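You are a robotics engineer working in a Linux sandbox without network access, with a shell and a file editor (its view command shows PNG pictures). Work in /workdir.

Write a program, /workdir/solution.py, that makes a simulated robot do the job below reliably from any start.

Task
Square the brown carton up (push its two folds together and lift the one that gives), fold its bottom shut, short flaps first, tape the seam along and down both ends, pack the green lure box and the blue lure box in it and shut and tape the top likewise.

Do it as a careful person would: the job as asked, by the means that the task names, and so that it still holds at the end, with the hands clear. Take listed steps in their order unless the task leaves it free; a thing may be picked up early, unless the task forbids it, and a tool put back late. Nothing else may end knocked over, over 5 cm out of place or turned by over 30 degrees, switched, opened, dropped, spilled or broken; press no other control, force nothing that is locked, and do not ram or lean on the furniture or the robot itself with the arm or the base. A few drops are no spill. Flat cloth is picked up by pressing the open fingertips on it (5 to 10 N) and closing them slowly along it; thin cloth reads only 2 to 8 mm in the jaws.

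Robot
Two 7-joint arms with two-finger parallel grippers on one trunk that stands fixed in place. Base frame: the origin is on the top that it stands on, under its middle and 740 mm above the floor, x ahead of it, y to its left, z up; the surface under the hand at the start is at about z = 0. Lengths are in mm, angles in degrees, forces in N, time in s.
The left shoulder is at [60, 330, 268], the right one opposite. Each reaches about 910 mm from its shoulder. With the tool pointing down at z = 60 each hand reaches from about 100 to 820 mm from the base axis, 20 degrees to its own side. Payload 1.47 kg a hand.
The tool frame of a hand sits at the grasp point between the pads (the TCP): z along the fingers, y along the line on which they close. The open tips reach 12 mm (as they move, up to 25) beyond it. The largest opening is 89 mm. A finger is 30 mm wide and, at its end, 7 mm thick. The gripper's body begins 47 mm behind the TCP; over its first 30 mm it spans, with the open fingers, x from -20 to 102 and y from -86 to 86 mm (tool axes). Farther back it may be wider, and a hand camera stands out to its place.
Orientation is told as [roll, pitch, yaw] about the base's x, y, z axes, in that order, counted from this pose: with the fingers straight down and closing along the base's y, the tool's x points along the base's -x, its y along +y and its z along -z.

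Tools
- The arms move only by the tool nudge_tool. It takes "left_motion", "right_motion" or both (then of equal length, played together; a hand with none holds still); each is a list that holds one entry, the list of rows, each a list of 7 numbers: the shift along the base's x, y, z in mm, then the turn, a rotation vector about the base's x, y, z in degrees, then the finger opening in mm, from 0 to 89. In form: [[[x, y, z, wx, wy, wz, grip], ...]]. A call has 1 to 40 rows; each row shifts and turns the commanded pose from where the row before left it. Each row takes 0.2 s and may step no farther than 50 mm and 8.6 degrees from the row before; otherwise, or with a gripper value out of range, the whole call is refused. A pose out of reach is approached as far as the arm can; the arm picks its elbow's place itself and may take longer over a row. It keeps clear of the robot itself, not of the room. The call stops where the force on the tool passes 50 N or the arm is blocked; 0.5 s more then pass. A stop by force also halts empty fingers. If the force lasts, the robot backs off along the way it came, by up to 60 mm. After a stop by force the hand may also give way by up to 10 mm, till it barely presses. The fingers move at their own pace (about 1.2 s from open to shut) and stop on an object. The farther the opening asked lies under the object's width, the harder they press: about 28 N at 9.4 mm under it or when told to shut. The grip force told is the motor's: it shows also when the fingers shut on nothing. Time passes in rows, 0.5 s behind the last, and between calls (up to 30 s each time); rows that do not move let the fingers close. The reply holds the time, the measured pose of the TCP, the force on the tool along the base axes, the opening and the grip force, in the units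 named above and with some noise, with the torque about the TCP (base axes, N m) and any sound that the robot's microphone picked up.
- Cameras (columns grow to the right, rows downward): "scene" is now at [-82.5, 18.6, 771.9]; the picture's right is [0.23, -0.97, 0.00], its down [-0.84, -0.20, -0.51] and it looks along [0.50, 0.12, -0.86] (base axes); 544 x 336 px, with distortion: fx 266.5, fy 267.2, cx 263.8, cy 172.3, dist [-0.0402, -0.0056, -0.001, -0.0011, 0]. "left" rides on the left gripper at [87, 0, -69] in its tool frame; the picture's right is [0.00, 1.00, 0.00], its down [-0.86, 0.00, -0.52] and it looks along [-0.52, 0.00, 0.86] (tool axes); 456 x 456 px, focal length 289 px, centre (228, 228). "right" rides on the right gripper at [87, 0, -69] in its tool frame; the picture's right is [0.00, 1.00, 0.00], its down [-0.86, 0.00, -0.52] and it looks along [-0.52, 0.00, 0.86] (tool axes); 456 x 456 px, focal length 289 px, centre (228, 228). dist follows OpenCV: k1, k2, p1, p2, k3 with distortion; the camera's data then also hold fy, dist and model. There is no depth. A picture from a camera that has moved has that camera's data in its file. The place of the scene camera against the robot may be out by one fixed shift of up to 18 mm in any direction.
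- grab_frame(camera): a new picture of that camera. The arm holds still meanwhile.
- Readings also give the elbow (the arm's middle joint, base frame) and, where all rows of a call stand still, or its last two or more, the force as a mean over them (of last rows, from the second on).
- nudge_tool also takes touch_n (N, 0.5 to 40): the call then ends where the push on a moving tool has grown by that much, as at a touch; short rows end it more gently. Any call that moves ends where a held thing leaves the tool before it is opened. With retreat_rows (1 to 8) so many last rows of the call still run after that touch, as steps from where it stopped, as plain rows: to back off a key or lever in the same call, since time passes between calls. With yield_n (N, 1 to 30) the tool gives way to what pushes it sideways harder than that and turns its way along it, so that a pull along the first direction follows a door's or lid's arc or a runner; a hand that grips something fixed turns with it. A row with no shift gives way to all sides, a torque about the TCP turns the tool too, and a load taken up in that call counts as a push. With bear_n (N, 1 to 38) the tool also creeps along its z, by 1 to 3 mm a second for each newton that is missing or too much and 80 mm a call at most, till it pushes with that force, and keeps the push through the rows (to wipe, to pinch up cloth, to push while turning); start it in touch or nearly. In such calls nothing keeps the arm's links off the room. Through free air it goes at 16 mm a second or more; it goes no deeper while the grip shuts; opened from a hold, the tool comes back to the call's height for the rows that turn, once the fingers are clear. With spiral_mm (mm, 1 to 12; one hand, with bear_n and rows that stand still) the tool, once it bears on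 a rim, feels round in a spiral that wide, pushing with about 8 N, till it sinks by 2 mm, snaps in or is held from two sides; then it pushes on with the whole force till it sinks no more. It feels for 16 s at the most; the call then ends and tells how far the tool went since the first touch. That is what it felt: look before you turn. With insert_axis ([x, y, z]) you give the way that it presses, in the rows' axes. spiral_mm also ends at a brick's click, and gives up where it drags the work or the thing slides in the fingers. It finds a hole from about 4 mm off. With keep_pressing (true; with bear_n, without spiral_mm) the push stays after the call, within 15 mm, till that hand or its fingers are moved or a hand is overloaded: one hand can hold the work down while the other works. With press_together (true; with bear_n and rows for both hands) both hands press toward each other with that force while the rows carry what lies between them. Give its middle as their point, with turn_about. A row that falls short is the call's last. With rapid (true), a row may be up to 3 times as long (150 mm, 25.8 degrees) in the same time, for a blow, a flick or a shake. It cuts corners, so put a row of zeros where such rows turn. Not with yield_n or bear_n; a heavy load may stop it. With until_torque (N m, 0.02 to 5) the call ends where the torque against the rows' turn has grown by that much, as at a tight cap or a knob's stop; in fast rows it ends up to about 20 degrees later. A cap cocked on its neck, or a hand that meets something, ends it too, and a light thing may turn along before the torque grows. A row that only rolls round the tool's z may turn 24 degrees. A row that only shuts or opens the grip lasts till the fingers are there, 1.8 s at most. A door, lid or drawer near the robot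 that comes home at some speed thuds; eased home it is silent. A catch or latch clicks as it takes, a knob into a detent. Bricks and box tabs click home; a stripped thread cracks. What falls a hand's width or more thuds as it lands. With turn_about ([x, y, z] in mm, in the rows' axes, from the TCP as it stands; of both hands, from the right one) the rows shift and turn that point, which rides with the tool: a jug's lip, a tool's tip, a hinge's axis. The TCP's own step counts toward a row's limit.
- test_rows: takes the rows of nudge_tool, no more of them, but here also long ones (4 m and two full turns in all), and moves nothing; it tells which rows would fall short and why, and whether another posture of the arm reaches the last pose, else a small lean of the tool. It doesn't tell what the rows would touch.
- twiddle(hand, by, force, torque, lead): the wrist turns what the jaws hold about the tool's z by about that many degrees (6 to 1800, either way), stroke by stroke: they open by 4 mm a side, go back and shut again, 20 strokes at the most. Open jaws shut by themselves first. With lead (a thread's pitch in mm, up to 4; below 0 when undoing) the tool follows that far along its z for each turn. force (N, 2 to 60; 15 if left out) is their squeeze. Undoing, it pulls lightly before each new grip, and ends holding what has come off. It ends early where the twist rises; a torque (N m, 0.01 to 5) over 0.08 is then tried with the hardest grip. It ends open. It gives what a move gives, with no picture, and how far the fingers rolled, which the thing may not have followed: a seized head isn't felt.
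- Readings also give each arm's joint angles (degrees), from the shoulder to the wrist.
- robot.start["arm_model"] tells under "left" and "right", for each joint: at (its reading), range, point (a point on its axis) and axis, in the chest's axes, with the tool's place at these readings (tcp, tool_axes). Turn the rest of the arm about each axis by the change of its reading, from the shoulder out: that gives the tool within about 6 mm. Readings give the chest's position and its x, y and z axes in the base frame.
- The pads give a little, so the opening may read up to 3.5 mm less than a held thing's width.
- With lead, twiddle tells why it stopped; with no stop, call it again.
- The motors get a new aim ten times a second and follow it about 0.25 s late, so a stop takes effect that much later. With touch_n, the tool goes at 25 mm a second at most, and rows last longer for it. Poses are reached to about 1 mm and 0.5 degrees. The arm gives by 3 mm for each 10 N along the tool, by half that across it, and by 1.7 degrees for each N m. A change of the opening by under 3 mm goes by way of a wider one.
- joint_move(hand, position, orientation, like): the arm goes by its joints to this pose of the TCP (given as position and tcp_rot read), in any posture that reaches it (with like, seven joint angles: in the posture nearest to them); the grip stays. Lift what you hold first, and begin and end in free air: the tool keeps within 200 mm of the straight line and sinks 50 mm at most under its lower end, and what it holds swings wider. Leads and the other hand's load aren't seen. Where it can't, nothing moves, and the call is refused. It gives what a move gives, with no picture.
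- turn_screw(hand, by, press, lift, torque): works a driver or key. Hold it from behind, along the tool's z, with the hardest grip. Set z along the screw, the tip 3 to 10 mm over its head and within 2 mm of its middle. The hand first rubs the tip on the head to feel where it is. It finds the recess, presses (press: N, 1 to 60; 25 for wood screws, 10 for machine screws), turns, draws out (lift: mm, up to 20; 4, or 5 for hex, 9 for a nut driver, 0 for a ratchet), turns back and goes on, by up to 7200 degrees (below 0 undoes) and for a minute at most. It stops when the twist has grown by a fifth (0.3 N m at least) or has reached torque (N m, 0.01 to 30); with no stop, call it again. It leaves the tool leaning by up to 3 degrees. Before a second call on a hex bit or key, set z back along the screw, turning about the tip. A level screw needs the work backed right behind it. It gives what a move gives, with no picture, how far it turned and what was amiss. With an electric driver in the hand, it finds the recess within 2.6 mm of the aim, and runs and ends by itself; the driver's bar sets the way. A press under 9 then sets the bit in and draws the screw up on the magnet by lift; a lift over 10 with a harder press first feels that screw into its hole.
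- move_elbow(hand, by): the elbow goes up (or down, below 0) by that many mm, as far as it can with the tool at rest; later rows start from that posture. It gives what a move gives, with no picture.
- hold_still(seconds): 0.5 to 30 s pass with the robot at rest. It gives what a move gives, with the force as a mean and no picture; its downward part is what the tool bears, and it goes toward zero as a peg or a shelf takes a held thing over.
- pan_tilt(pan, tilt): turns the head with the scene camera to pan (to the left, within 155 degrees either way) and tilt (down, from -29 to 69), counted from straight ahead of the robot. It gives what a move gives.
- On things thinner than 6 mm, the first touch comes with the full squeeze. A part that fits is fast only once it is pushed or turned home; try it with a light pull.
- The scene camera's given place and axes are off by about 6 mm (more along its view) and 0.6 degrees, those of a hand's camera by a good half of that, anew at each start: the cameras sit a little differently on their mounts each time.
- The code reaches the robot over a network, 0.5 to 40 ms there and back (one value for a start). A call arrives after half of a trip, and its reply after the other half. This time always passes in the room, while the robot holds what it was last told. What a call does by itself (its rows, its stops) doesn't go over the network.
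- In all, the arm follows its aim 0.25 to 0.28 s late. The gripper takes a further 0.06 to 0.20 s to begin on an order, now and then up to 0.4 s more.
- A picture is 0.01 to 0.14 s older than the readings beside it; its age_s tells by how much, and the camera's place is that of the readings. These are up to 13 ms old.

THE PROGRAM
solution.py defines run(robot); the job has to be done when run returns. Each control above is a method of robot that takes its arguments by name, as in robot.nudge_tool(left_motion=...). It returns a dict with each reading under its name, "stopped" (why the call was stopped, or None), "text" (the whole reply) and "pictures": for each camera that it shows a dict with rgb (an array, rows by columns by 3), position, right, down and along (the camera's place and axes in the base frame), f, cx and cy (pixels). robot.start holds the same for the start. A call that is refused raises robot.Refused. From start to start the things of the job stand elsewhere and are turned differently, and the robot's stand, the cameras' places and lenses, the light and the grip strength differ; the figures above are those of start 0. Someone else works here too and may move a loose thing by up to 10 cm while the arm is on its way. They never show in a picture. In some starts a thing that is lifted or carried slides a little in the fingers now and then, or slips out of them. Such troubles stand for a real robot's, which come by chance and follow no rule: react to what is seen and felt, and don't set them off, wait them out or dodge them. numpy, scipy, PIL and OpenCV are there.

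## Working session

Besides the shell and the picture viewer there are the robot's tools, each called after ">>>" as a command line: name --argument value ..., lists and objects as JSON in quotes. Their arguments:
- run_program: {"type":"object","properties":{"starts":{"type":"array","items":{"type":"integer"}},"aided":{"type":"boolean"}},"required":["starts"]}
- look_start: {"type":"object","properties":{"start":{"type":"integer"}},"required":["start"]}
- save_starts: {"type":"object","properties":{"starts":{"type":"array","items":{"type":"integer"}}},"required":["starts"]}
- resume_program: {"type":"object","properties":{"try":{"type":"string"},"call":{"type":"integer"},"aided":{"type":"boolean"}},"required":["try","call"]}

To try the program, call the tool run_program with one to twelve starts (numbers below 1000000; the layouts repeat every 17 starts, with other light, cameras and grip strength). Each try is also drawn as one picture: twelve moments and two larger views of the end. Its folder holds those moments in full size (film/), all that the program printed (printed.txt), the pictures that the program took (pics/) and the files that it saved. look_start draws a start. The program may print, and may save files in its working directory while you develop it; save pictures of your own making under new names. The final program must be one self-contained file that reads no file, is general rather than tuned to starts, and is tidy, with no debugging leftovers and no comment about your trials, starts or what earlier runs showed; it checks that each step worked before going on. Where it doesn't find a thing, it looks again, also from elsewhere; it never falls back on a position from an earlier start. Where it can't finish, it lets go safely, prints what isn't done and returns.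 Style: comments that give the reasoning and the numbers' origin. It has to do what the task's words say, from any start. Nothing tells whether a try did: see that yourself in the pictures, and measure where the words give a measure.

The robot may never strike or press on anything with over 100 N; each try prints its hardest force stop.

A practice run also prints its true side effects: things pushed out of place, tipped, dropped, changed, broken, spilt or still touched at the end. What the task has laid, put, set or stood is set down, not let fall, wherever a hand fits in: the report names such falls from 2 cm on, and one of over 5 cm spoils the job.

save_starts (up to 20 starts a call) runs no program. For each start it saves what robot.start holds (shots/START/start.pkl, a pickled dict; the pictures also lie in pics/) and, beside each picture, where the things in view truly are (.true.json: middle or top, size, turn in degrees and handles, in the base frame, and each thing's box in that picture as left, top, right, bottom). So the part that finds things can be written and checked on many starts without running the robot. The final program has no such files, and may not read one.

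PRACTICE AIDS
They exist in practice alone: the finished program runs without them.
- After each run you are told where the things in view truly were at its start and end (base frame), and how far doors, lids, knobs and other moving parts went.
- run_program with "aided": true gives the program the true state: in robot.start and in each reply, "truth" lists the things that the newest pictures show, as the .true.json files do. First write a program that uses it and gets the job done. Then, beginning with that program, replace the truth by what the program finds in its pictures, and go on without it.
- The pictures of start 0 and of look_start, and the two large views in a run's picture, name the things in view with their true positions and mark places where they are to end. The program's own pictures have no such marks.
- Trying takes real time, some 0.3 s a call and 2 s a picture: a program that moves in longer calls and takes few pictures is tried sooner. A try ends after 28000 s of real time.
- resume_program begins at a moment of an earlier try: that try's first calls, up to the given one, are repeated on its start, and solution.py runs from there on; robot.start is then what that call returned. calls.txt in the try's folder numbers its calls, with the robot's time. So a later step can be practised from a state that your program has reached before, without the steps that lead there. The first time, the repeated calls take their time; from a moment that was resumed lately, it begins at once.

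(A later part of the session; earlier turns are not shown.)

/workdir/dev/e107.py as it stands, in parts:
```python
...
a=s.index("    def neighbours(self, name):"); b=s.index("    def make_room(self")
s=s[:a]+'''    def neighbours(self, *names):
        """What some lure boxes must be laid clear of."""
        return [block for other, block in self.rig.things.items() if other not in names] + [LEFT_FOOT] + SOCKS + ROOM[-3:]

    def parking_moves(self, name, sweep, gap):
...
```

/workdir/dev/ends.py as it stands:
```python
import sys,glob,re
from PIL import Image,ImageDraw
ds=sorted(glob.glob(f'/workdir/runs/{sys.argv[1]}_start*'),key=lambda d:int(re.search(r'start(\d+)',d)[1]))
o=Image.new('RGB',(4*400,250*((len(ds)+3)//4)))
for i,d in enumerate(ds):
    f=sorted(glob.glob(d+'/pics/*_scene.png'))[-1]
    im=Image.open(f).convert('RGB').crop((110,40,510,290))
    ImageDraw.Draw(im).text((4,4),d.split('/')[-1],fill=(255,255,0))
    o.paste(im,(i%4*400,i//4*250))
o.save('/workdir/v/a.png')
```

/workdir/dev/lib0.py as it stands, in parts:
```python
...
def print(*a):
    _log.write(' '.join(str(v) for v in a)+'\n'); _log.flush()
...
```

>>> run_program --starts '[232,227,236,237,238,239,240,241,242,243,244,245]'

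```text
start 232: the program ran to its end; ended at 856 s after 480 calls; force stops 0; side effects: none; picture: runs/115_start232/film.png
truly, at the start (base frame, mm): green lure box middle [227.0, 159.0, 16.0], turned 157.0 degrees; brown carton inside top [112.0, -88.0, 79.0], turned -114.0 degrees; blue lure box middle [273.0, 327.0, 16.0], turned 38.0 degrees; carton leaflet middle [565.0, -162.0, 133.0], turned -87.0 degrees; red sock middle [437.0, 363.0, 22.0]; brown carton left top flap middle [231.0, -103.0, 8.0], turned to 0.0 degrees (shut 90.0, open 0.0); brown carton front top flap middle [220.0, -136.0, 2.0], turned to 0.0 degrees (shut 90.0, open 0.0); yellow wiping cloth middle [581.0, 176.0, 22.0]; brown carton left wall middle [160.0, -71.0, 8.0], turned to 2.0 degrees (shut 90.0, open 0.0); blue wiping cloth middle [624.0, 318.0, 21.0]; washing basket middle [622.0, 264.0, 25.0], turned -90.0 degrees; brown carton back top flap middle [159.0, -273.0, 11.0], turned to 0.0 degrees (shut 90.0, open 0.0); brown carton left bottom flap middle [90.0, -40.0, 8.0], turned to 0.0 degrees (shut 90.0, open 0.0)
truly, at the end (base frame, mm): brown carton middle [377.0, -32.0, 45.0], turned -90.0 degrees; green lure box middle [297.0, -37.0, 23.0], turned -60.0 degrees; blue lure box middle [300.0, -28.0, 55.0], turned 120.0 degrees; red tape gun middle [275.0, -493.0, 29.0], turned 12.0 degrees; red sock middle [437.0, 363.0, 22.0]; red sock middle [420.0, -670.0, 24.0]; teal t-shirt middle [626.0, -580.0, 39.0]; shirt basket middle [622.0, -576.0, 35.0], turned -90.0 degrees
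truly, parts that move: brown carton left top flap turns from 90 (shut) to 0 (open) degrees: 0 at the start, 0 to 95.6 on the way, 89.7 at the end; brown carton front top flap turns from 90 (shut) to 0 (open) degrees: 0 at the start, -1.1 to 90.3 on the way, 90 at the end; brown carton left wall turns from 90 (shut) to 0 (open) degrees: 2 at the start, 2 to 130.1 on the way, 89.1 at the end; brown carton back top flap turns from 90 (shut) to 0 (open) degrees: 0 at the start, -0.2 to 90.3 on the way, 90 at the end; brown carton left bottom flap turns from 90 (shut) to 0 (open) degrees: 0 at the start, -6 to 145.2 on the way, 89.7 at the end; brown carton right top flap turns from 90 (shut) to 0 (open) degrees: -0 at the start, -0 to 93.4 on the way, 89.7 at the end; brown carton front bottom flap turns from 90 (shut) to 0 (open) degrees: 0 at the start, 0 to 90.3 on the way, 90 at the end; brown carton back wall turns from 90 (shut) to 0 (open) degrees: 178 at the start, 49.9 to 178 on the way, 90.9 at the end
The carton is packed and taped.

start 227: the program ran to its end; ended at 797 s after 449 calls; force stops 0; side effects: none; picture: runs/115_start227/film.png
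truly, at the start (base frame, mm): brown carton middle [231.0, -86.0, 2.0], turned -88.0 degrees; green lure box middle [229.0, 78.0, 16.0], turned -177.0 degrees; brown carton inside top [194.0, -87.0, 79.0], turned -88.0 degrees; blue lure box middle [218.0, 293.0, 16.0], turned -147.0 degrees; carton leaflet middle [576.0, -157.0, 133.0], turned -81.0 degrees; brown carton back top flap middle [318.0, -232.0, 11.0], turned to 0.0 degrees (shut 90.0, open 0.0); brown carton front top flap middle [312.0, -82.0, 2.0], turned to 0.0 degrees (shut 90.0, open 0.0); brown carton left top flap middle [307.0, -47.0, 8.0], turned to 0.0 degrees (shut 90.0, open 0.0); red sock middle [437.0, 363.0, 22.0]; brown carton back wall middle [237.0, -236.0, 11.0], turned to 178.0 degrees (shut 90.0, open 0.0); brown carton left wall middle [229.0, -51.0, 8.0], turned to 2.0 degrees (shut 90.0, open 0.0); yellow wiping cloth middle [581.0, 176.0, 22.0]; blue wiping cloth middle [624.0, 318.0, 21.0]; washing basket middle [622.0, 264.0, 25.0], turned -90.0 degrees; brown carton back bottom flap middle [156.0, -239.0, 11.0], turned to 0.0 degrees (shut 90.0, open 0.0); brown carton front bottom flap middle [149.0, -89.0, 2.0], turned to 0.0 degrees (shut 90.0, open 0.0)
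truly, at the end (base frame, mm): green lure box middle [303.0, -30.0, 23.0], turned 120.0 degrees; brown carton inside top [303.0, -28.0, 8.0], turned -89.0 degrees; red tape gun middle [182.0, -486.0, 29.0], turned -11.0 degrees; red sock middle [437.0, 363.0, 22.0]; red sock middle [420.0, -670.0, 24.0]; teal t-shirt middle [626.0, -580.0, 39.0]; shirt basket middle [622.0, -576.0, 35.0], turned -90.0 degrees
truly, parts that move: brown carton back top flap turns from 90 (shut) to 0 (open) degrees: 0 at the start, -0.1 to 90.3 on the way, 90 at the end; brown carton front top flap turns from 90 (shut) to 0 (open) degrees: 0 at the start, -2.4 to 90.3 on the way, 90 at the end; brown carton left top flap turns from 90 (shut) to 0 (open) degrees: 0 at the start, 0 to 95.4 on the way, 89.7 at the end; brown carton back wall turns from 90 (shut) to 0 (open) degrees: 178 at the start, 49.5 to 178 on the way, 90.3 at the end; brown carton left wall turns from 90 (shut) to 0 (open) degrees: 2 at the start, 2 to 130.5 on the way, 89.7 at the end; brown carton back bottom flap turns from 90 (shut) to 0 (open) degrees: 0 at the start, -1 to 90.3 on the way, 90 at the end; brown carton front bottom flap turns from 90 (shut) to 0 (open) degrees: 0 at the start, 0 to 90.3 on the way, 90 at the end; brown carton left bottom flap turns from 90 (shut) to 0 (open) degrees: 0 at the start, -5.9 to 146.2 on the way, 89.7 at the end
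The carton is packed and taped.

start 236: the program ran to its end; ended at 823 s after 464 calls; force stops 0; side effects: none; picture: runs/115_start236/film.png
truly, at the start (base frame, mm): green lure box middle [254.0, 130.0, 16.0], turned 178.0 degrees; brown carton inside top [122.0, -149.0, 79.0], turned -98.0 degrees; blue lure box middle [240.0, 268.0, 16.0], turned 136.0 degrees; carton leaflet middle [610.0, -163.0, 133.0], turned -94.0 degrees; brown carton front top flap middle [239.0, -167.0, 2.0], turned to 0.0 degrees (shut 90.0, open 0.0); brown carton left top flap middle [240.0, -131.0, 8.0], turned to 0.0 degrees (shut 90.0, open 0.0); brown carton back top flap middle [217.0, -315.0, 11.0], turned to 0.0 degrees (shut 90.0, open 0.0); yellow wiping cloth middle [581.0, 176.0, 22.0]; brown carton left wall middle [164.0, -120.0, 8.0], turned to 2.0 degrees (shut 90.0, open 0.0); red sock middle [437.0, 363.0, 22.0]; brown carton back wall middle [136.0, -303.0, 11.0], turned to 178.0 degrees (shut 90.0, open 0.0); washing basket middle [622.0, 264.0, 25.0], turned -90.0 degrees
truly, at the end (base frame, mm): brown carton middle [379.0, -30.0, 45.0], turned -90.0 degrees; green lure box middle [299.0, -22.0, 23.0], turned -59.0 degrees; blue lure box middle [298.0, -34.0, 55.0], turned 121.0 degrees; red tape gun middle [191.0, -528.0, 29.0], turned 21.0 degrees; red sock middle [437.0, 363.0, 22.0]; red sock middle [421.0, -670.0, 24.0]; teal t-shirt middle [626.0, -579.0, 39.0]; shirt basket middle [622.0, -576.0, 35.0], turned -90.0 degrees
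truly, parts that move: brown carton front top flap turns from 90 (shut) to 0 (open) degrees: 0 at the start, -2.1 to 90.3 on the way, 90 at the end; brown carton left top flap turns from 90 (shut) to 0 (open) degrees: 0 at the start, 0 to 96.1 on the way, 89.7 at the end; brown carton back top flap turns from 90 (shut) to 0 (open) degrees: 0 at the start, -0.2 to 90.3 on the way, 90 at the end; brown carton left wall turns from 90 (shut) to 0 (open) degrees: 2 at the start, 2 to 130.1 on the way, 89.6 at the end; brown carton back wall turns from 90 (shut) to 0 (open) degrees: 178 at the start, 49.9 to 178 on the way, 90.4 at the end; brown carton left bottom flap turns from 90 (shut) to 0 (open) degrees: 0 at the start, -6 to 146.6 on the way, 89.7 at the end; brown carton front bottom flap turns from 90 (shut) to 0 (open) degrees: 0 at the start, 0 to 90.3 on the way, 90 at the end; brown carton back bottom flap turns from 90 (shut) to 0 (open) degrees: 0 at the start, -1.3 to 90.3 on the way, 90 at the end
The carton is packed and taped.

start 237: the program ran to its end; ended at 801 s after 444 calls; force stops 0; side effects: none; picture: runs/115_start237/film.png
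truly, at the start (base frame, mm): green lure box middle [129.0, 113.0, 16.0], turned -36.0 degrees; brown carton inside top [117.0, -91.0, 79.0], turned -107.0 degrees; blue lure box middle [299.0, 316.0, 16.0], turned -98.0 degrees; carton leaflet middle [556.0, -166.0, 133.0], turned -92.0 degrees; red sock middle [437.0, 363.0, 22.0]; brown carton left top flap middle [237.0, -92.0, 8.0], turned to 0.0 degrees (shut 90.0, open 0.0); brown carton front top flap middle [230.0, -126.0, 2.0], turned to 0.0 degrees (shut 90.0, open 0.0); yellow wiping cloth middle [581.0, 176.0, 22.0]; blue wiping cloth middle [623.0, 319.0, 21.0]; washing basket middle [622.0, 264.0, 25.0], turned -90.0 degrees; brown carton left wall middle [163.0, -69.0, 8.0], turned to 2.0 degrees (shut 90.0, open 0.0); brown carton back top flap middle [186.0, -269.0, 11.0], turned to 0.0 degrees (shut 90.0, open 0.0)
truly, at the end (base frame, mm): brown carton middle [376.0, -28.0, 45.0], turned -90.0 degrees; green lure box middle [300.0, -35.0, 23.0], turned -60.0 degrees; blue lure box middle [299.0, -20.0, 55.0], turned -59.0 degrees; red tape gun middle [190.0, -507.0, 29.0], turned 12.0 degrees; red sock middle [437.0, 363.0, 22.0]; red sock middle [421.0, -670.0, 24.0]; teal t-shirt middle [626.0, -579.0, 39.0]; shirt basket middle [622.0, -576.0, 35.0], turned -90.0 degrees
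truly, parts that move: brown carton left top flap turns from 90 (shut) to 0 (open) degrees: 0 at the start, 0 to 95 on the way, 89.7 at the end; brown carton front top flap turns from 90 (shut) to 0 (open) degrees: 0 at the start, -2.5 to 90.3 on the way, 90 at the end; brown carton left wall turns from 90 (shut) to 0 (open) degrees: 2 at the start, 2 to 130.9 on the way, 89.6 at the end; brown carton back top flap turns from 90 (shut) to 0 (open) degrees: 0 at the start, -0.2 to 90.3 on the way, 90 at the end; brown carton right top flap turns from 90 (shut) to 0 (open) degrees: -0 at the start, -0 to 92.6 on the way, 89.7 at the end; brown carton left bottom flap turns from 90 (shut) to 0 (open) degrees: 0 at the start, -5.8 to 145.7 on the way, 89.7 at the end; brown carton front bottom flap turns from 90 (shut) to 0 (open) degrees: 0 at the start, 0 to 90.3 on the way, 90 at the end; brown carton back wall turns from 90 (shut) to 0 (open) degrees: 178 at the start, 49.1 to 178 on the way, 90.4 at the end
The carton is packed and taped.

start 238: the program ran to its end; ended at 873 s after 483 calls; force stops 0; side effects: none; picture: runs/115_start238/film.png
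truly, at the start (base frame, mm): green lure box middle [296.0, 145.0, 16.0], turned 12.0 degrees; brown carton inside top [203.0, -73.0, 79.0], turned -3.0 degrees; blue lure box middle [223.0, 287.0, 16.0], turned 149.0 degrees; carton leaflet middle [585.0, -163.0, 133.0], turned -86.0 degrees; teal t-shirt middle [626.0, -580.0, 39.0]; shirt basket middle [622.0, -576.0, 35.0], turned -90.0 degrees; brown carton back bottom flap middle [350.0, -125.0, 11.0], turned to 0.0 degrees (shut 90.0, open 0.0); red sock middle [437.0, 363.0, 22.0]; yellow wiping cloth middle [581.0, 176.0, 22.0]; brown carton back wall middle [354.0, -43.0, 11.0], turned to 178.0 degrees (shut 90.0, open 0.0); brown carton back top flap middle [358.0, 38.0, 11.0], turned to 0.0 degrees (shut 90.0, open 0.0); blue wiping cloth middle [624.0, 318.0, 21.0]; washing basket middle [622.0, 264.0, 25.0], turned -90.0 degrees; red tape gun middle [189.0, -512.0, 29.0], turned 12.0 degrees; brown carton front top flap middle [209.0, 45.0, 2.0], turned to 0.0 degrees (shut 90.0, open 0.0); brown carton left top flap middle [173.0, 43.0, 8.0], turned to 0.0 degrees (shut 90.0, open 0.0)
truly, at the end (base frame, mm): brown carton middle [379.0, -27.0, 45.0], turned -90.0 degrees; green lure box middle [301.0, -20.0, 23.0], turned -59.0 degrees; brown carton inside top [302.0, -28.0, 8.0], turned -90.0 degrees; blue lure box middle [301.0, -19.0, 55.0], turned 121.0 degrees; red tape gun middle [193.0, -501.0, 29.0], turned 11.0 degrees; red sock middle [437.0, 363.0, 22.0]; red sock middle [420.0, -670.0, 24.0]; teal t-shirt middle [626.0, -580.0, 39.0]; shirt basket middle [622.0, -576.0, 35.0], turned -90.0 degrees
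truly, parts that move: brown carton back bottom flap turns from 90 (shut) to 0 (open) degrees: 0 at the start, -1.1 to 90.3 on the way, 90 at the end; brown carton back wall turns from 90 (shut) to 0 (open) degrees: 178 at the start, 49.1 to 178 on the way, 91.2 at the end; brown carton back top flap turns from 90 (shut) to 0 (open) degrees: 0 at the start, -0.4 to 90.3 on the way, 90 at the end; brown carton front top flap turns from 90 (shut) to 0 (open) degrees: 0 at the start, -2.9 to 90.3 on the way, 90 at the end; brown carton left top flap turns from 90 (shut) to 0 (open) degrees: 0 at the start, 0 to 95.8 on the way, 89.7 at the end; brown carton front bottom flap turns from 90 (shut) to 0 (open) degrees: 0 at the start, 0 to 90.3 on the way, 90 at the end; brown carton left bottom flap turns from 90 (shut) to 0 (open) degrees: 0 at the start, -5.8 to 146.8 on the way, 89.7 at the end; brown carton left wall turns from 90 (shut) to 0 (open) degrees: 2 at the start, 2 to 130.9 on the way, 88.8 at the end
Could not pack the blue lure box: the fingers landed on something beside the blue lure box.
The carton is packed and taped.

start 239: the program ran to its end; ended at 885 s after 489 calls; force stops 0; side effects: none; picture: runs/115_start239/film.png
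truly, at the start (base frame, mm): green lure box middle [79.0, 181.0, 16.0], turned 120.0 degrees; brown carton inside top [190.0, -74.0, 79.0], turned -63.0 degrees; blue lure box middle [270.0, 210.0, 16.0], turned -160.0 degrees; carton leaflet middle [569.0, -143.0, 133.0], turned -90.0 degrees; teal t-shirt middle [626.0, -580.0, 39.0]; shirt basket middle [622.0, -576.0, 35.0], turned -90.0 degrees; red sock middle [437.0, 363.0, 22.0]; yellow wiping cloth middle [581.0, 176.0, 22.0]; washing basket middle [622.0, 264.0, 25.0], turned -90.0 degrees; blue wiping cloth middle [624.0, 318.0, 21.0]; brown carton left top flap middle [276.0, 10.0, 8.0], turned to 0.0 degrees (shut 90.0, open 0.0); brown carton back top flap middle [364.0, -153.0, 11.0], turned to 0.0 degrees (shut 90.0, open 0.0); brown carton front top flap middle [295.0, -19.0, 2.0], turned to 0.0 degrees (shut 90.0, open 0.0); brown carton left wall middle [207.0, -25.0, 8.0], turned to 2.0 degrees (shut 90.0, open 0.0); brown carton back wall middle [292.0, -190.0, 11.0], turned to 178.0 degrees (shut 90.0, open 0.0)
truly, at the end (base frame, mm): brown carton middle [379.0, -32.0, 45.0], turned -88.0 degrees; green lure box middle [305.0, -45.0, 23.0], turned 123.0 degrees; blue lure box middle [303.0, -30.0, 55.0], turned -57.0 degrees; red tape gun middle [220.0, -521.0, 29.0], turned 12.0 degrees; red sock middle [437.0, 363.0, 22.0]; red sock middle [420.0, -670.0, 24.0]; teal t-shirt middle [626.0, -580.0, 39.0]; shirt basket middle [622.0, -576.0, 35.0], turned -90.0 degrees; brown carton right wall middle [307.0, -147.0, 45.0], turned to 89.3 degrees (shut 90.0, open 0.0)
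truly, parts that move: brown carton left top flap turns from 90 (shut) to 0 (open) degrees: 0 at the start, 0 to 95.7 on the way, 89.7 at the end; brown carton back top flap turns from 90 (shut) to 0 (open) degrees: 0 at the start, 0 to 90.3 on the way, 90 at the end; brown carton front top flap turns from 90 (shut) to 0 (open) degrees: 0 at the start, -2.7 to 90.3 on the way, 90 at the end; brown carton left wall turns from 90 (shut) to 0 (open) degrees: 2 at the start, 2 to 130.7 on the way, 89.3 at the end; brown carton back wall turns from 90 (shut) to 0 (open) degrees: 178 at the start, 49.3 to 178 on the way, 90.7 at the end; brown carton back bottom flap turns from 90 (shut) to 0 (open) degrees: 0 at the start, -1.3 to 90.4 on the way, 90 at the end; brown carton front bottom flap turns from 90 (shut) to 0 (open) degrees: 0 at the start, 0 to 90.4 on the way, 90 at the end; brown carton left bottom flap turns from 90 (shut) to 0 (open) degrees: 0 at the start, -5.7 to 146.5 on the way, 89.7 at the end
Could not fold the bottom: a hand has missed its flap.
The carton is packed and taped.

start 240: the program ran to its end; ended at 893 s after 491 calls; force stops 0; side effects: none; picture: runs/115_start240/film.png
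truly, at the start (base frame, mm): green lure box middle [273.0, 93.0, 16.0], turned -157.0 degrees; brown carton inside top [87.0, -77.0, 79.0], turned -90.0 degrees; blue lure box middle [276.0, 251.0, 16.0], turned -31.0 degrees; carton leaflet middle [620.0, -151.0, 133.0], turned -90.0 degrees; red sock middle [437.0, 363.0, 22.0]; yellow wiping cloth middle [581.0, 176.0, 22.0]; washing basket middle [622.0, 264.0, 25.0], turned -90.0 degrees; blue wiping cloth middle [623.0, 319.0, 21.0]; brown carton front top flap middle [206.0, -77.0, 2.0], turned to 0.0 degrees (shut 90.0, open 0.0); brown carton back top flap middle [206.0, -227.0, 11.0], turned to 0.0 degrees (shut 90.0, open 0.0); brown carton left top flap middle [202.0, -42.0, 8.0], turned to 0.0 degrees (shut 90.0, open 0.0); brown carton left wall middle [125.0, -42.0, 8.0], turned to 2.0 degrees (shut 90.0, open 0.0); brown carton back wall middle [125.0, -227.0, 11.0], turned to 178.0 degrees (shut 90.0, open 0.0)
truly, at the end (base frame, mm): green lure box middle [300.0, -30.0, 23.0], turned 121.0 degrees; brown carton inside top [300.0, -29.0, 8.0], turned -90.0 degrees; blue lure box middle [299.0, -39.0, 55.0], turned -59.0 degrees; red tape gun middle [183.0, -489.0, 29.0], turned 9.0 degrees; red sock middle [437.0, 363.0, 22.0]; red sock middle [421.0, -670.0, 24.0]; teal t-shirt middle [626.0, -579.0, 39.0]; shirt basket middle [622.0, -576.0, 35.0], turned -90.0 degrees
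truly, parts that move: brown carton front top flap turns from 90 (shut) to 0 (open) degrees: 0 at the start, -1.3 to 90.3 on the way, 90 at the end; brown carton back top flap turns from 90 (shut) to 0 (open) degrees: 0 at the start, 0 to 90.3 on the way, 90 at the end; brown carton left top flap turns from 90 (shut) to 0 (open) degrees: 0 at the start, 0 to 95.4 on the way, 89.7 at the end; brown carton left wall turns from 90 (shut) to 0 (open) degrees: 2 at the start, 2 to 130.8 on the way, 88.7 at the end; brown carton back wall turns from 90 (shut) to 0 (open) degrees: 178 at the start, 49.2 to 178 on the way, 91.3 at the end; brown carton right top flap turns from 90 (shut) to 0 (open) degrees: -0 at the start, -0 to 93.4 on the way, 89.7 at the end; brown carton left bottom flap turns from 90 (shut) to 0 (open) degrees: 0 at the start, -5.9 to 148.9 on the way, 89.7 at the end; brown carton front bottom flap turns from 90 (shut) to 0 (open) degrees: 0 at the start, 0 to 90.3 on the way, 90 at the end
Could not slide the carton into place and set the head camera: the blue lure box is not in the fingers.
Could not tape the top: the tape gun has slid in the fingers.
The carton is packed and taped.

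start 241: the program ran to its end; ended at 901 s after 529 calls; force stops 0; side effects: none; picture: runs/115_start241/film.png
truly, at the start (base frame, mm): green lure box middle [201.0, 44.0, 16.0], turned -157.0 degrees; brown carton inside top [87.0, -140.0, 79.0], turned -102.0 degrees; blue lure box middle [188.0, 212.0, 16.0], turned 109.0 degrees; carton leaflet middle [550.0, -220.0, 133.0], turned -93.0 degrees; yellow wiping cloth middle [581.0, 126.0, 22.0]; washing basket middle [622.0, 214.0, 25.0], turned -90.0 degrees; red sock middle [437.0, 313.0, 22.0]; blue wiping cloth middle [623.0, 269.0, 21.0]; brown carton back top flap middle [172.0, -312.0, 11.0], turned to 0.0 degrees (shut 90.0, open 0.0); brown carton left top flap middle [206.0, -130.0, 8.0], turned to 0.0 degrees (shut 90.0, open 0.0); red tape gun middle [239.0, -555.0, 29.0], turned 17.0 degrees; brown carton front top flap middle [203.0, -165.0, 2.0], turned to 0.0 degrees (shut 90.0, open 0.0); brown carton left wall middle [130.0, -114.0, 8.0], turned to 2.0 degrees (shut 90.0, open 0.0); brown carton back wall middle [92.0, -295.0, 11.0], turned to 178.0 degrees (shut 90.0, open 0.0); teal t-shirt middle [626.0, -629.0, 39.0]
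truly, at the end (base frame, mm): brown carton middle [377.0, -33.0, 45.0], turned -89.0 degrees; green lure box middle [306.0, -52.0, 23.0], turned 121.0 degrees; brown carton inside top [301.0, -34.0, 8.0], turned -89.0 degrees; blue lure box middle [301.0, -31.0, 55.0], turned 121.0 degrees; red tape gun middle [237.0, -553.0, 29.0], turned 16.0 degrees; red sock middle [437.0, 313.0, 22.0]; red sock middle [421.0, -720.0, 24.0]; carton leaflet middle [572.0, -220.0, 133.0], turned -88.0 degrees; teal t-shirt middle [626.0, -629.0, 39.0]; brown carton right wall middle [302.0, -146.0, 45.0], turned to 89.9 degrees (shut 90.0, open 0.0)
truly, parts that move: brown carton back top flap turns from 90 (shut) to 0 (open) degrees: 0 at the start, 0 to 90.3 on the way, 90 at the end; brown carton left top flap turns from 90 (shut) to 0 (open) degrees: 0 at the start, 0 to 96.1 on the way, 89.7 at the end; brown carton front top flap turns from 90 (shut) to 0 (open) degrees: 0 at the start, -1.9 to 90.3 on the way, 90 at the end; brown carton left wall turns from 90 (shut) to 0 (open) degrees: 2 at the start, 2 to 131.7 on the way, 89.9 at the end; brown carton back wall turns from 90 (shut) to 0 (open) degrees: 178 at the start, 48.3 to 178 on the way, 90.1 at the end; brown carton left bottom flap turns from 90 (shut) to 0 (open) degrees: 0 at the start, -6 to 147.8 on the way, 89.7 at the end; brown carton front bottom flap turns from 90 (shut) to 0 (open) degrees: 0 at the start, 0 to 90.3 on the way, 90 at the end; brown carton back bottom flap turns from 90 (shut) to 0 (open) degrees: 0 at the start, -1.3 to 90.3 on the way, 90 at the end
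Could not tape the bottom: stopped in row 11 (right hand): the held thing left the tool; the commanded pose is now the measured one.
Could not pack the blue lure box: stopped in row 7 (right hand): the held thing left the tool; the commanded pose is now the measured one.
Could not pack the blue lure box: stopped in row 7 (left hand): the held thing left the tool; the commanded pose is now the measured one.
The carton is packed and taped.

start 242: the program ran to its end; ended at 823 s after 477 calls; force stops 0; side effects: none; picture: runs/115_start242/film.png
truly, at the start (base frame, mm): green lure box middle [215.0, 125.0, 16.0], turned -12.0 degrees; brown carton inside top [177.0, -76.0, 79.0], turned -80.0 degrees; blue lure box middle [106.0, 224.0, 16.0], turned 7.0 degrees; carton leaflet middle [551.0, -158.0, 133.0], turned -83.0 degrees; brown carton left top flap middle [284.0, -22.0, 8.0], turned to 0.0 degrees (shut 90.0, open 0.0); brown carton front top flap middle [294.0, -56.0, 2.0], turned to 0.0 degrees (shut 90.0, open 0.0); red sock middle [437.0, 363.0, 22.0]; brown carton back top flap middle [319.0, -203.0, 11.0], turned to 0.0 degrees (shut 90.0, open 0.0); brown carton left wall middle [208.0, -35.0, 8.0], turned to 2.0 degrees (shut 90.0, open 0.0); yellow wiping cloth middle [581.0, 176.0, 22.0]; brown carton back wall middle [239.0, -217.0, 11.0], turned to 178.0 degrees (shut 90.0, open 0.0); washing basket middle [622.0, 264.0, 25.0], turned -90.0 degrees; blue wiping cloth middle [623.0, 319.0, 21.0]; brown carton left bottom flap middle [131.0, -48.0, 8.0], turned to 0.0 degrees (shut 90.0, open 0.0); brown carton front bottom flap middle [133.0, -83.0, 2.0], turned to 0.0 degrees (shut 90.0, open 0.0); brown carton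 back bottom flap middle [159.0, -231.0, 11.0], turned to 0.0 degrees (shut 90.0, open 0.0)
truly, at the end (base frame, mm): brown carton middle [382.0, -30.0, 45.0], turned -89.0 degrees; green lure box middle [310.0, -40.0, 23.0], turned -60.0 degrees; blue lure box middle [310.0, -40.0, 55.0], turned -59.0 degrees; red tape gun middle [221.0, -505.0, 29.0], turned 15.0 degrees; red sock middle [437.0, 363.0, 22.0]; red sock middle [421.0, -670.0, 24.0]; teal t-shirt middle [626.0, -579.0, 39.0]; shirt basket middle [622.0, -576.0, 35.0], turned -90.0 degrees
truly, parts that move: brown carton left top flap turns from 90 (shut) to 0 (open) degrees: 0 at the start, 0 to 95.6 on the way, 89.7 at the end; brown carton front top flap turns from 90 (shut) to 0 (open) degrees: 0 at the start, -3.3 to 90.3 on the way, 90 at the end; brown carton back top flap turns from 90 (shut) to 0 (open) degrees: 0 at the start, 0 to 90.3 on the way, 90 at the end; brown carton left wall turns from 90 (shut) to 0 (open) degrees: 2 at the start, 2 to 130.8 on the way, 89.8 at the end; brown carton back wall turns from 90 (shut) to 0 (open) degrees: 178 at the start, 49.2 to 178 on the way, 90.2 at the end; brown carton left bottom flap turns from 90 (shut) to 0 (open) degrees: 0 at the start, -6 to 149.3 on the way, 89.7 at the end; brown carton front bottom flap turns from 90 (shut) to 0 (open) degrees: 0 at the start, 0 to 90.3 on the way, 90 at the end; brown carton back bottom flap turns from 90 (shut) to 0 (open) degrees: 0 at the start, -1.2 to 90.3 on the way, 90 at the end
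Could not slide the carton into place and set the head camera: stopped in row 5 (left hand): the held thing left the tool; the commanded pose is now the measured one.
Could not tape the bottom: stopped in row 12 (right hand): the held thing left the tool; the commanded pose is now the measured one.
The carton is packed and taped.

start 243: the program ran to its end; ended at 858 s after 476 calls; force stops 0; side effects: none; picture: runs/115_start243/film.png
truly, at the start (base frame, mm): green lure box middle [280.0, 98.0, 16.0], turned 86.0 degrees; brown carton inside top [87.0, -77.0, 79.0], turned -90.0 degrees; blue lure box middle [240.0, 286.0, 16.0], turned -128.0 degrees; red sock middle [437.0, 363.0, 22.0]; yellow wiping cloth middle [581.0, 176.0, 22.0]; carton leaflet middle [620.0, -151.0, 133.0], turned -90.0 degrees; washing basket middle [622.0, 264.0, 25.0], turned -90.0 degrees; blue wiping cloth middle [624.0, 318.0, 21.0]; brown carton front top flap middle [206.0, -77.0, 2.0], turned to 0.0 degrees (shut 90.0, open 0.0); brown carton left top flap middle [202.0, -42.0, 8.0], turned to 0.0 degrees (shut 90.0, open 0.0); brown carton back top flap middle [206.0, -227.0, 11.0], turned to 0.0 degrees (shut 90.0, open 0.0); brown carton left wall middle [124.0, -42.0, 8.0], turned to 2.0 degrees (shut 90.0, open 0.0); brown carton back wall middle [124.0, -227.0, 11.0], turned to 178.0 degrees (shut 90.0, open 0.0)
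truly, at the end (base frame, mm): brown carton middle [376.0, -31.0, 45.0], turned -90.0 degrees; green lure box middle [299.0, -28.0, 23.0], turned 120.0 degrees; brown carton inside top [299.0, -31.0, 8.0], turned -90.0 degrees; blue lure box middle [297.0, -37.0, 55.0], turned 120.0 degrees; red tape gun middle [178.0, -492.0, 29.0], turned 10.0 degrees; red sock middle [437.0, 363.0, 22.0]; red sock middle [420.0, -670.0, 24.0]; teal t-shirt middle [626.0, -580.0, 39.0]; shirt basket middle [622.0, -576.0, 35.0], turned -90.0 degrees
truly, parts that move: brown carton front top flap turns from 90 (shut) to 0 (open) degrees: 0 at the start, -2.4 to 90.3 on the way, 90 at the end; brown carton left top flap turns from 90 (shut) to 0 (open) degrees: 0 at the start, 0 to 96.5 on the way, 89.7 at the end; brown carton back top flap turns from 90 (shut) to 0 (open) degrees: 0 at the start, 0 to 90.3 on the way, 90 at the end; brown carton left wall turns from 90 (shut) to 0 (open) degrees: 2 at the start, 2 to 130.4 on the way, 89.5 at the end; brown carton back wall turns from 90 (shut) to 0 (open) degrees: 178 at the start, 49.6 to 178 on the way, 90.5 at the end; brown carton right top flap turns from 90 (shut) to 0 (open) degrees: -0 at the start, -0 to 94 on the way, 89.7 at the end; brown carton left bottom flap turns from 90 (shut) to 0 (open) degrees: 0 at the start, -6.1 to 148.6 on the way, 89.7 at the end; brown carton front bottom flap turns from 90 (shut) to 0 (open) degrees: 0 at the start, 0 to 90.3 on the way, 90 at the end
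Could not pack the green lure box: the fingers landed on something beside the green lure box.
The carton is packed and taped.

start 244: the program ran to its end; ended at 807 s after 457 calls; force stops 0; side effects: none; picture: runs/115_start244/film.png
truly, at the start (base frame, mm): brown carton middle [231.0, -86.0, 2.0], turned -88.0 degrees; green lure box middle [229.0, 78.0, 16.0], turned -177.0 degrees; brown carton inside top [194.0, -87.0, 79.0], turned -88.0 degrees; blue lure box middle [218.0, 293.0, 16.0], turned -147.0 degrees; carton leaflet middle [576.0, -157.0, 133.0], turned -81.0 degrees; red sock middle [437.0, 363.0, 22.0]; brown carton left top flap middle [307.0, -47.0, 8.0], turned to 0.0 degrees (shut 90.0, open 0.0); brown carton front top flap middle [312.0, -82.0, 2.0], turned to 0.0 degrees (shut 90.0, open 0.0); yellow wiping cloth middle [581.0, 176.0, 22.0]; brown carton back top flap middle [318.0, -232.0, 11.0], turned to 0.0 degrees (shut 90.0, open 0.0); brown carton left wall middle [229.0, -51.0, 8.0], turned to 2.0 degrees (shut 90.0, open 0.0); brown carton back wall middle [237.0, -236.0, 11.0], turned to 178.0 degrees (shut 90.0, open 0.0); washing basket middle [622.0, 264.0, 25.0], turned -90.0 degrees; blue wiping cloth middle [624.0, 318.0, 21.0]; brown carton left bottom flap middle [152.0, -54.0, 8.0], turned to 0.0 degrees (shut 90.0, open 0.0); brown carton front bottom flap middle [149.0, -89.0, 2.0], turned to 0.0 degrees (shut 90.0, open 0.0)
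truly, at the end (base frame, mm): green lure box middle [313.0, -48.0, 23.0], turned 121.0 degrees; brown carton inside top [305.0, -33.0, 8.0], turned -90.0 degrees; red tape gun middle [183.0, -492.0, 29.0], turned -13.0 degrees; red sock middle [437.0, 363.0, 22.0]; red sock middle [420.0, -670.0, 24.0]; teal t-shirt middle [626.0, -580.0, 39.0]; shirt basket middle [622.0, -576.0, 35.0], turned -90.0 degrees
truly, parts that move: brown carton left top flap turns from 90 (shut) to 0 (open) degrees: 0 at the start, 0 to 95.1 on the way, 89.7 at the end; brown carton front top flap turns from 90 (shut) to 0 (open) degrees: 0 at the start, -1.9 to 90.3 on the way, 90 at the end; brown carton back top flap turns from 90 (shut) to 0 (open) degrees: 0 at the start, -0.2 to 90.3 on the way, 90 at the end; brown carton left wall turns from 90 (shut) to 0 (open) degrees: 2 at the start, 2 to 131.2 on the way, 89.3 at the end; brown carton back wall turns from 90 (shut) to 0 (open) degrees: 178 at the start, 48.8 to 178 on the way, 90.7 at the end; brown carton left bottom flap turns from 90 (shut) to 0 (open) degrees: 0 at the start, -6.1 to 143.5 on the way, 89.7 at the end; brown carton front bottom flap turns from 90 (shut) to 0 (open) degrees: 0 at the start, 0 to 90.3 on the way, 90 at the end; brown carton back bottom flap turns from 90 (shut) to 0 (open) degrees: 0 at the start, -1.3 to 90.3 on the way, 90 at the end
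The carton is packed and taped.

start 245: the program ran to its end; ended at 762 s after 426 calls; force stops 0; side effects: none; picture: runs/115_start245/film.png
truly, at the start (base frame, mm): green lure box middle [192.0, 120.0, 16.0], turned 162.0 degrees; brown carton inside top [113.0, -149.0, 79.0], turned -72.0 degrees; blue lure box middle [249.0, 267.0, 16.0], turned 92.0 degrees; carton leaflet middle [596.0, -173.0, 133.0], turned -96.0 degrees; brown carton back top flap middle [272.0, -254.0, 11.0], turned to 0.0 degrees (shut 90.0, open 0.0); brown carton front top flap middle [225.0, -112.0, 2.0], turned to 0.0 degrees (shut 90.0, open 0.0); brown carton left top flap middle [210.0, -80.0, 8.0], turned to 0.0 degrees (shut 90.0, open 0.0); red sock middle [437.0, 363.0, 22.0]; brown carton back wall middle [195.0, -280.0, 11.0], turned to 178.0 degrees (shut 90.0, open 0.0); yellow wiping cloth middle [581.0, 176.0, 22.0]; brown carton left wall middle [137.0, -104.0, 8.0], turned to 2.0 degrees (shut 90.0, open 0.0); washing basket middle [622.0, 264.0, 25.0], turned -90.0 degrees; brown carton back bottom flap middle [118.0, -305.0, 11.0], turned to 0.0 degrees (shut 90.0, open 0.0); blue wiping cloth middle [623.0, 319.0, 21.0]; brown carton front bottom flap middle [71.0, -163.0, 2.0], turned to 0.0 degrees (shut 90.0, open 0.0); brown carton left bottom flap middle [63.0, -129.0, 8.0], turned to 0.0 degrees (shut 90.0, open 0.0)
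truly, at the end (base frame, mm): brown carton middle [378.0, -28.0, 45.0], turned -89.0 degrees; green lure box middle [305.0, -24.0, 23.0], turned 121.0 degrees; brown carton inside top [302.0, -29.0, 8.0], turned -89.0 degrees; blue lure box middle [306.0, -39.0, 55.0], turned 121.0 degrees; red tape gun middle [280.0, -499.0, 29.0], turned 18.0 degrees; red sock middle [437.0, 363.0, 22.0]; red sock middle [421.0, -670.0, 24.0]; teal t-shirt middle [626.0, -579.0, 39.0]; shirt basket middle [622.0, -576.0, 35.0], turned -90.0 degrees
truly, parts that move: brown carton back top flap turns from 90 (shut) to 0 (open) degrees: 0 at the start, -0.1 to 90.3 on the way, 90 at the end; brown carton front top flap turns from 90 (shut) to 0 (open) degrees: 0 at the start, -1.6 to 90.3 on the way, 90 at the end; brown carton left top flap turns from 90 (shut) to 0 (open) degrees: 0 at the start, 0 to 95.8 on the way, 89.7 at the end; brown carton back wall turns from 90 (shut) to 0 (open) degrees: 178 at the start, 49.8 to 178 on the way, 90.3 at the end; brown carton left wall turns from 90 (shut) to 0 (open) degrees: 2 at the start, 2 to 130.2 on the way, 89.7 at the end; brown carton back bottom flap turns from 90 (shut) to 0 (open) degrees: 0 at the start, -1.3 to 90.3 on the way, 90 at the end; brown carton front bottom flap turns from 90 (shut) to 0 (open) degrees: 0 at the start, 0 to 90.3 on the way, 90 at the end; brown carton left bottom flap turns from 90 (shut) to 0 (open) degrees: 0 at the start, -6 to 147.1 on the way, 89.7 at the end
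The carton is packed and taped.
```

```bash
cd /workdir/dev; python3 ends.py 115; cp ../v/a.png ../v/b.png; cd ..; python3 -c "
from PIL import Image
import glob
im=Image.new('RGB',(6*260,2*260))
for r,s in enumerate((227,244)):
    g=sorted(glob.glob(f'runs/115_start{s}/pics/*_scene.png'))
    for i,f in enumerate(g[-10:-4]):
        im.paste(Image.open(f).convert('RGB').crop((130,90,350,310)).resize((260,260)),(i*260,r*260))
im.save('v/a.png')"; cat dev/h_inspect.py; cat dev/endwalls.py
```

```text
_tape = Job.tape


def _tape_and_look(job, waist):
    _tape(job, waist)
    rig = job.rig
    try:
        c = job.eyes.standing(waist, SHUT)
        for h in HANDS:
            axes = upright(c.along * SIDE[h], 15)
            rig.travel(h, [(c.at(0, SIDE[h] * (END + 170), c.top + 110) - axes @ vec(87, 0, -69), axes)])
            pic = rig.call('grab_frame', camera=h)['pictures'][h]
            g = np.array([[c.at(a, SIDE[h] * END, c.top - z) for a in np.arange(-60, 61, 1.)] for z in np.arange(-15, 100, 1.)])
            im = cv2.remap(pic['rgb'], (View(pic).project(g) * 2 - .5).astype(np.float32), None, cv2.INTER_LINEAR)
            cv2.imwrite(f'end_{"b" if waist > 100 else "t"}_{h}.png', im[..., ::-1])
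            rig.rest(h)
    except Trouble as t:
        print('look failed', t)


Job.tape = _tape_and_look
import cv2,glob,sys,numpy as np
ims=[]
for d in sorted(glob.glob(f'/workdir/runs/{sys.argv[1]}_*')):
    for k in('b_left','b_right','t_left','t_right'):
        im=cv2.imread(f'{d}/end_{k}.png')
        if im is None: im=np.zeros((115,121,3),np.uint8)+1
        im=im.astype(float); im=np.clip(im*200/np.percentile(im[25:,:,2],95),0,255).astype(np.uint8)
        im=cv2.resize(im,None,fx=1.2,fy=1.2)
        for z in range(0,91,10): im[int((z+15)*1.2),:16 if z==50 else 6]=(255,255,0)
        cv2.putText(im,d[-3:]+' '+k,(20,12),0,.4,(255,0,0)); ims.append(im)
cv2.imwrite('/workdir/v/a.png',np.vstack([np.hstack(ims[i:i+8]) for i in range(0,len(ims),8)]))
```

View /workdir/v/b.png

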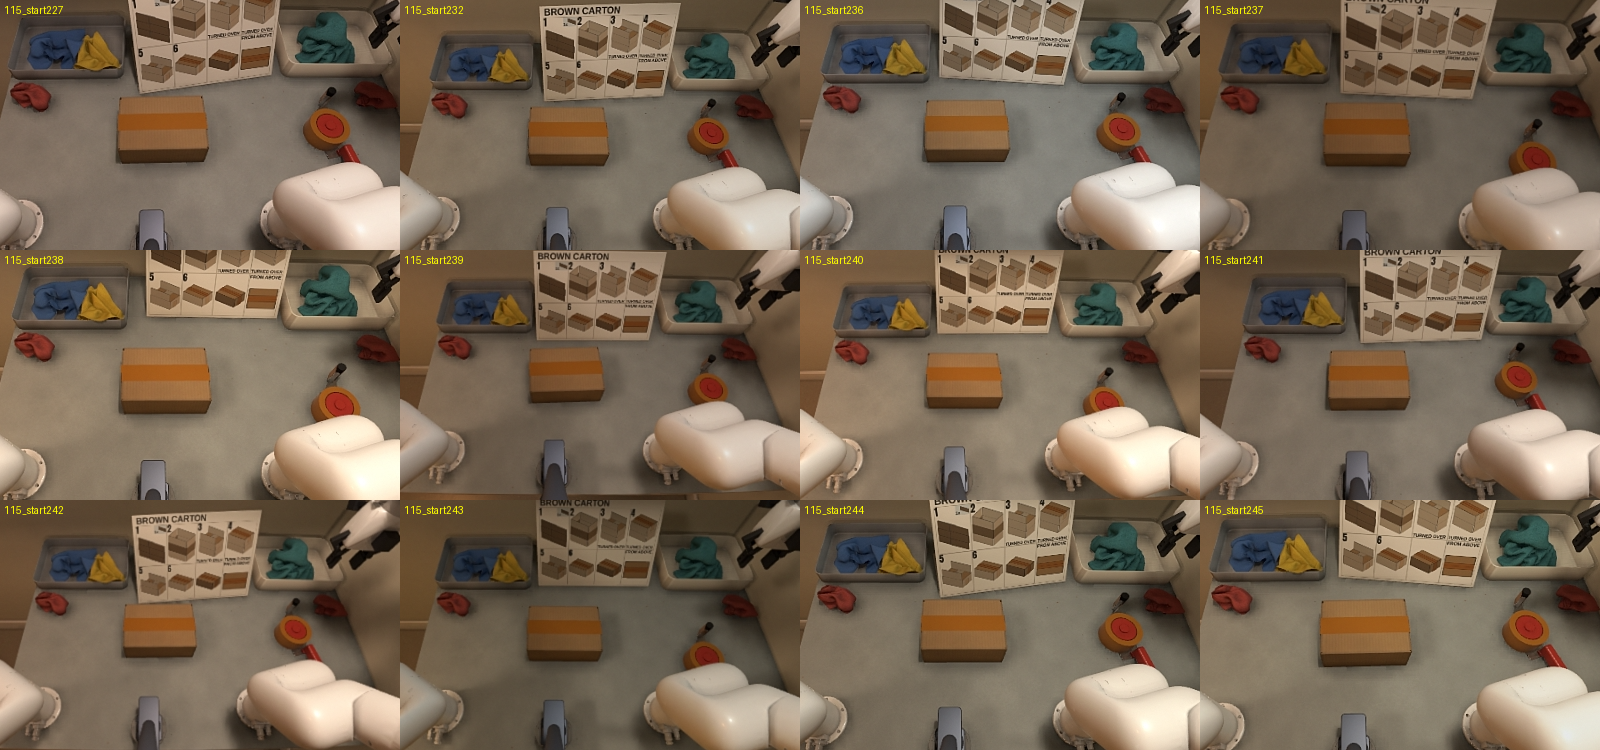

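View /workdir/v/a.png

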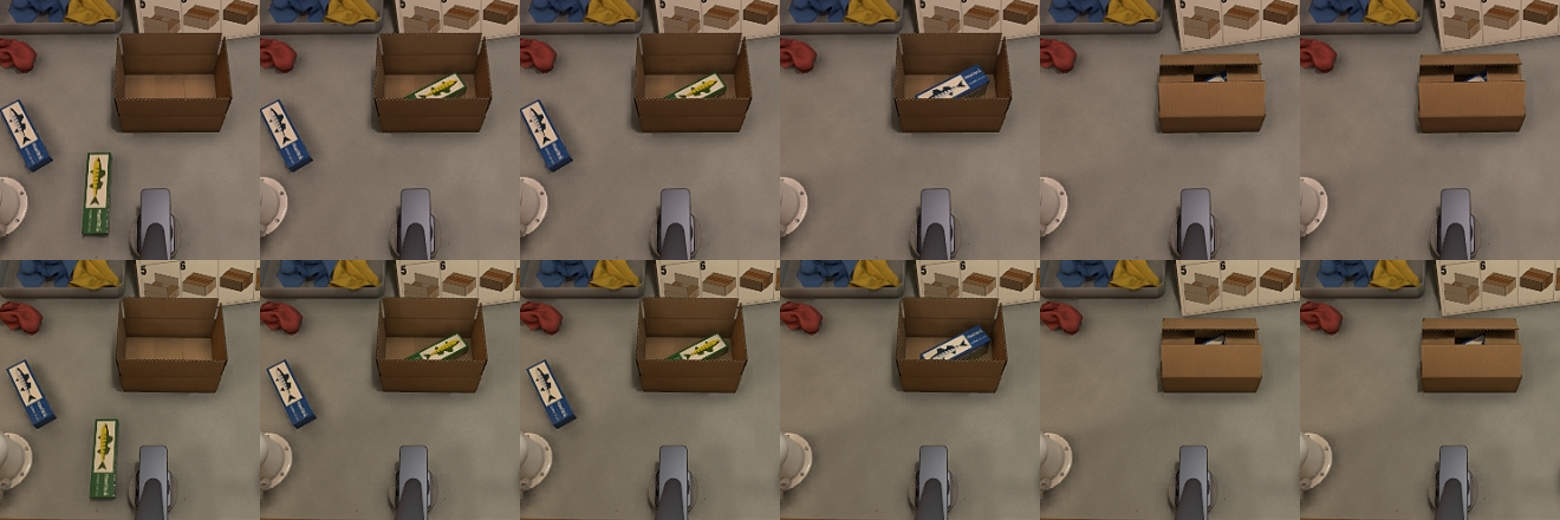

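```bash
cd /workdir; python3 -c "
from PIL import Image, ImageDraw
import glob, numpy as np, cv2
g=sorted(glob.glob('runs/115_start241/pics/*_scene.png'))[1:]
ref=cv2.imread(g[0],0); x0,x1,y0,y1=290,370,55,85
t=ref[y0:y1,x0:x1]; last=None; ch=[]
for i,f in enumerate(g):
    r=cv2.matchTemplate(cv2.imread(f,0)[30:110,260:400],t,cv2.TM_CCOEFF_NORMED); _,m,_,p=cv2.minMaxLoc(r)
    if p!=last: print(f,p,round(m,2)); ch.append(i)
    last=p
k=ch[1]
im=Image.new('RGB',(1088,672))
for j,i in enumerate((k-1,k,k+1,len(g)-1)):
    a=Image.open(g[i]).convert('RGB'); ImageDraw.Draw(a).text((5,5),g[i][-14:]); im.paste(a,(j%2*544,j//2*336))
im.save('v/a.png')"; python3 -m pyflakes solution.py 2>&1 | head; grep -n -i "start [0-9]\|trial\|earlier run\|debug\|open(" solution.py; awk '{ if (length>140) print FILENAME": "FNR": "length }' solution.py
```

```text
runs/115_start241/pics/006_scene.png (30, 25) 1.0
runs/115_start241/pics/312_scene.png (29, 21) 0.83
python3.13: No module named pyflakes
solution.py: 943: 144
solution.py: 1624: 147
solution.py: 1829: 141
```

View /workdir/v/a.png

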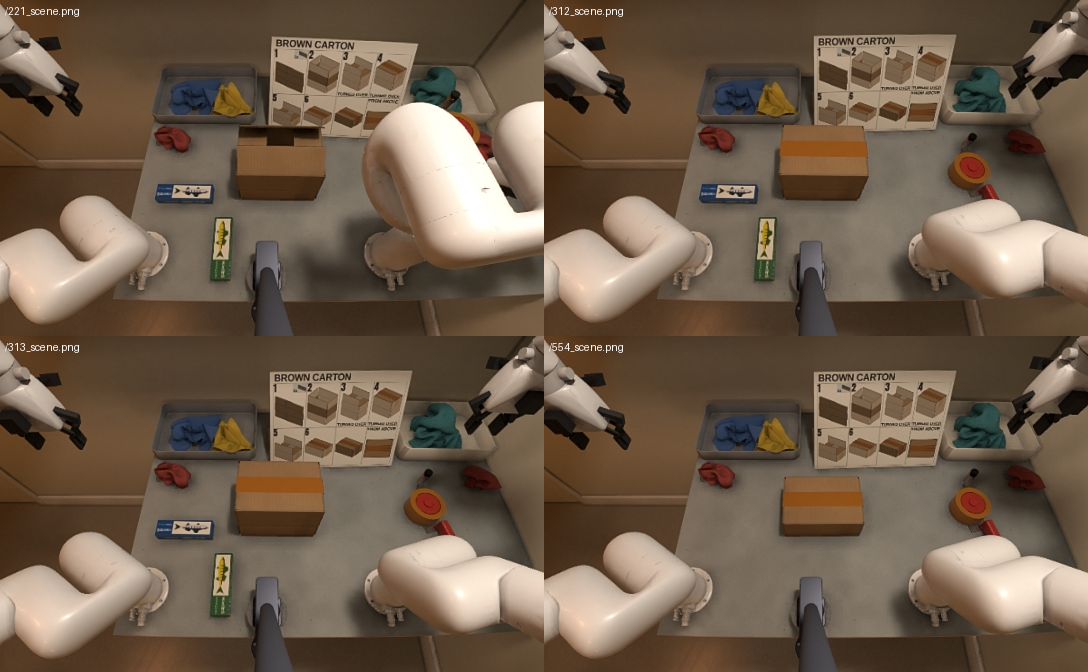

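```bash
cd /workdir; ls runs/115_start241/pics | grep png | awk -F_ '$1>=205 && $1<=315' | tr '\n' ' '; ls runs/115_start241/film; awk 'NR>180 && NR<285{printf "%s:%s:%s ", $1,$2,substr($4,1,2)}' runs/115_start241/calls.txt; python3 -c "
from PIL import Image, ImageDraw
import glob
g=[f for f in sorted(glob.glob('runs/115_start241/pics/*.png')) if 221<int(f.split('/')[-1][:3])<312]
g+=[f for f in sorted(glob.glob('runs/115_start241/film/*.png')) if 340<int(f.split('_')[-1][:-5])<500]
im=Image.new('RGB',(1600,800))
for j,f in enumerate(g[:8]):
    a=Image.open(f).convert('RGB'); a.thumbnail((400,400)); ImageDraw.Draw(a).text((5,5),f[-14:]); im.paste(a,(j%4*400,j//4*400))
im.save('v/a.png')"
```

```text
210_right.png 215_right.png 219_right.png 221_scene.png 237_right.png 257_right.png 296_right.png 297_right.png 298_right.png 301_right.png 311_right.png 312_scene.png 313_scene.png 314_scene.png 315_scene.png 00_0s.png
01_97s.png
02_204s.png
03_349s.png
04_505s.png
05_552s.png
06_584s.png
07_610s.png
08_638s.png
09_736s.png
10_832s.png
11_901s.png
181:343.9:nu 182:345.3:jo 183:345.3:gr 184:346.6:nu 185:348.6:jo 186:351.0:jo 187:351.0:gr 188:352.1:nu 189:354.4:nu 190:355.9:nu 191:355.9:gr 192:358.7:nu 193:358.7:gr 194:360.4:nu 195:363.5:jo 196:365.8:nu 197:367.0:nu 198:368.3:nu 199:369.2:nu 200:370.2:nu 201:371.7:nu 202:373.2:nu 203:374.7:nu 204:376.3:nu 205:378.1:nu 206:379.2:nu 207:383.2:jo 208:383.2:gr 209:384.6:nu 210:386.5:nu 211:388.0:nu 212:389.5:nu 213:390.8:nu 214:393.5:nu 215:394.9:nu 216:397.6:nu 217:399.5:nu 218:400.6:nu 219:402.0:nu 220:403.6:nu 221:408.7:jo 222:410.0:nu 223:411.5:nu 224:413.0:nu 225:414.4:nu 226:415.5:nu 227:415.5:gr 228:420.2:nu 229:422.1:nu 230:423.6:nu 231:425.1:nu 232:426.5:nu 233:428.0:nu 234:429.3:nu 235:430.6:nu 236:431.9:nu 237:433.2:nu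 238:435.0:nu 239:436.7:nu 240:438.4:nu 241:442.3:nu 242:443.6:nu 243:446.1:nu 244:448.6:nu 245:451.2:nu 246:453.7:nu 247:456.2:nu 248:457.5:nu 249:460.2:nu 250:461.8:nu 251:463.1:nu 252:464.4:nu 253:465.7:nu 254:467.0:nu 255:468.7:nu 256:470.4:nu 257:473.1:nu 258:475.1:ho 259:476.7:nu 260:478.6:jo 261:481.4:jo 262:483.1:nu 263:483.1:gr 264:483.3:gr 265:484.5:gr 266:485.8:nu 267:488.3:jo 268:488.3:gr 269:489.4:nu 270:491.7:nu 271:492.4:nu 272:493.7:nu 273:501.1:nu 274:502.6:nu 275:503.5:nu 276:504.8:jo 277:504.8:gr 278:505.0:gr 279:505.4:gr 280:505.4:gr 281:505.5:gr 282:505.6:gr 283:506.0:gr 284:507.4:nu 
```

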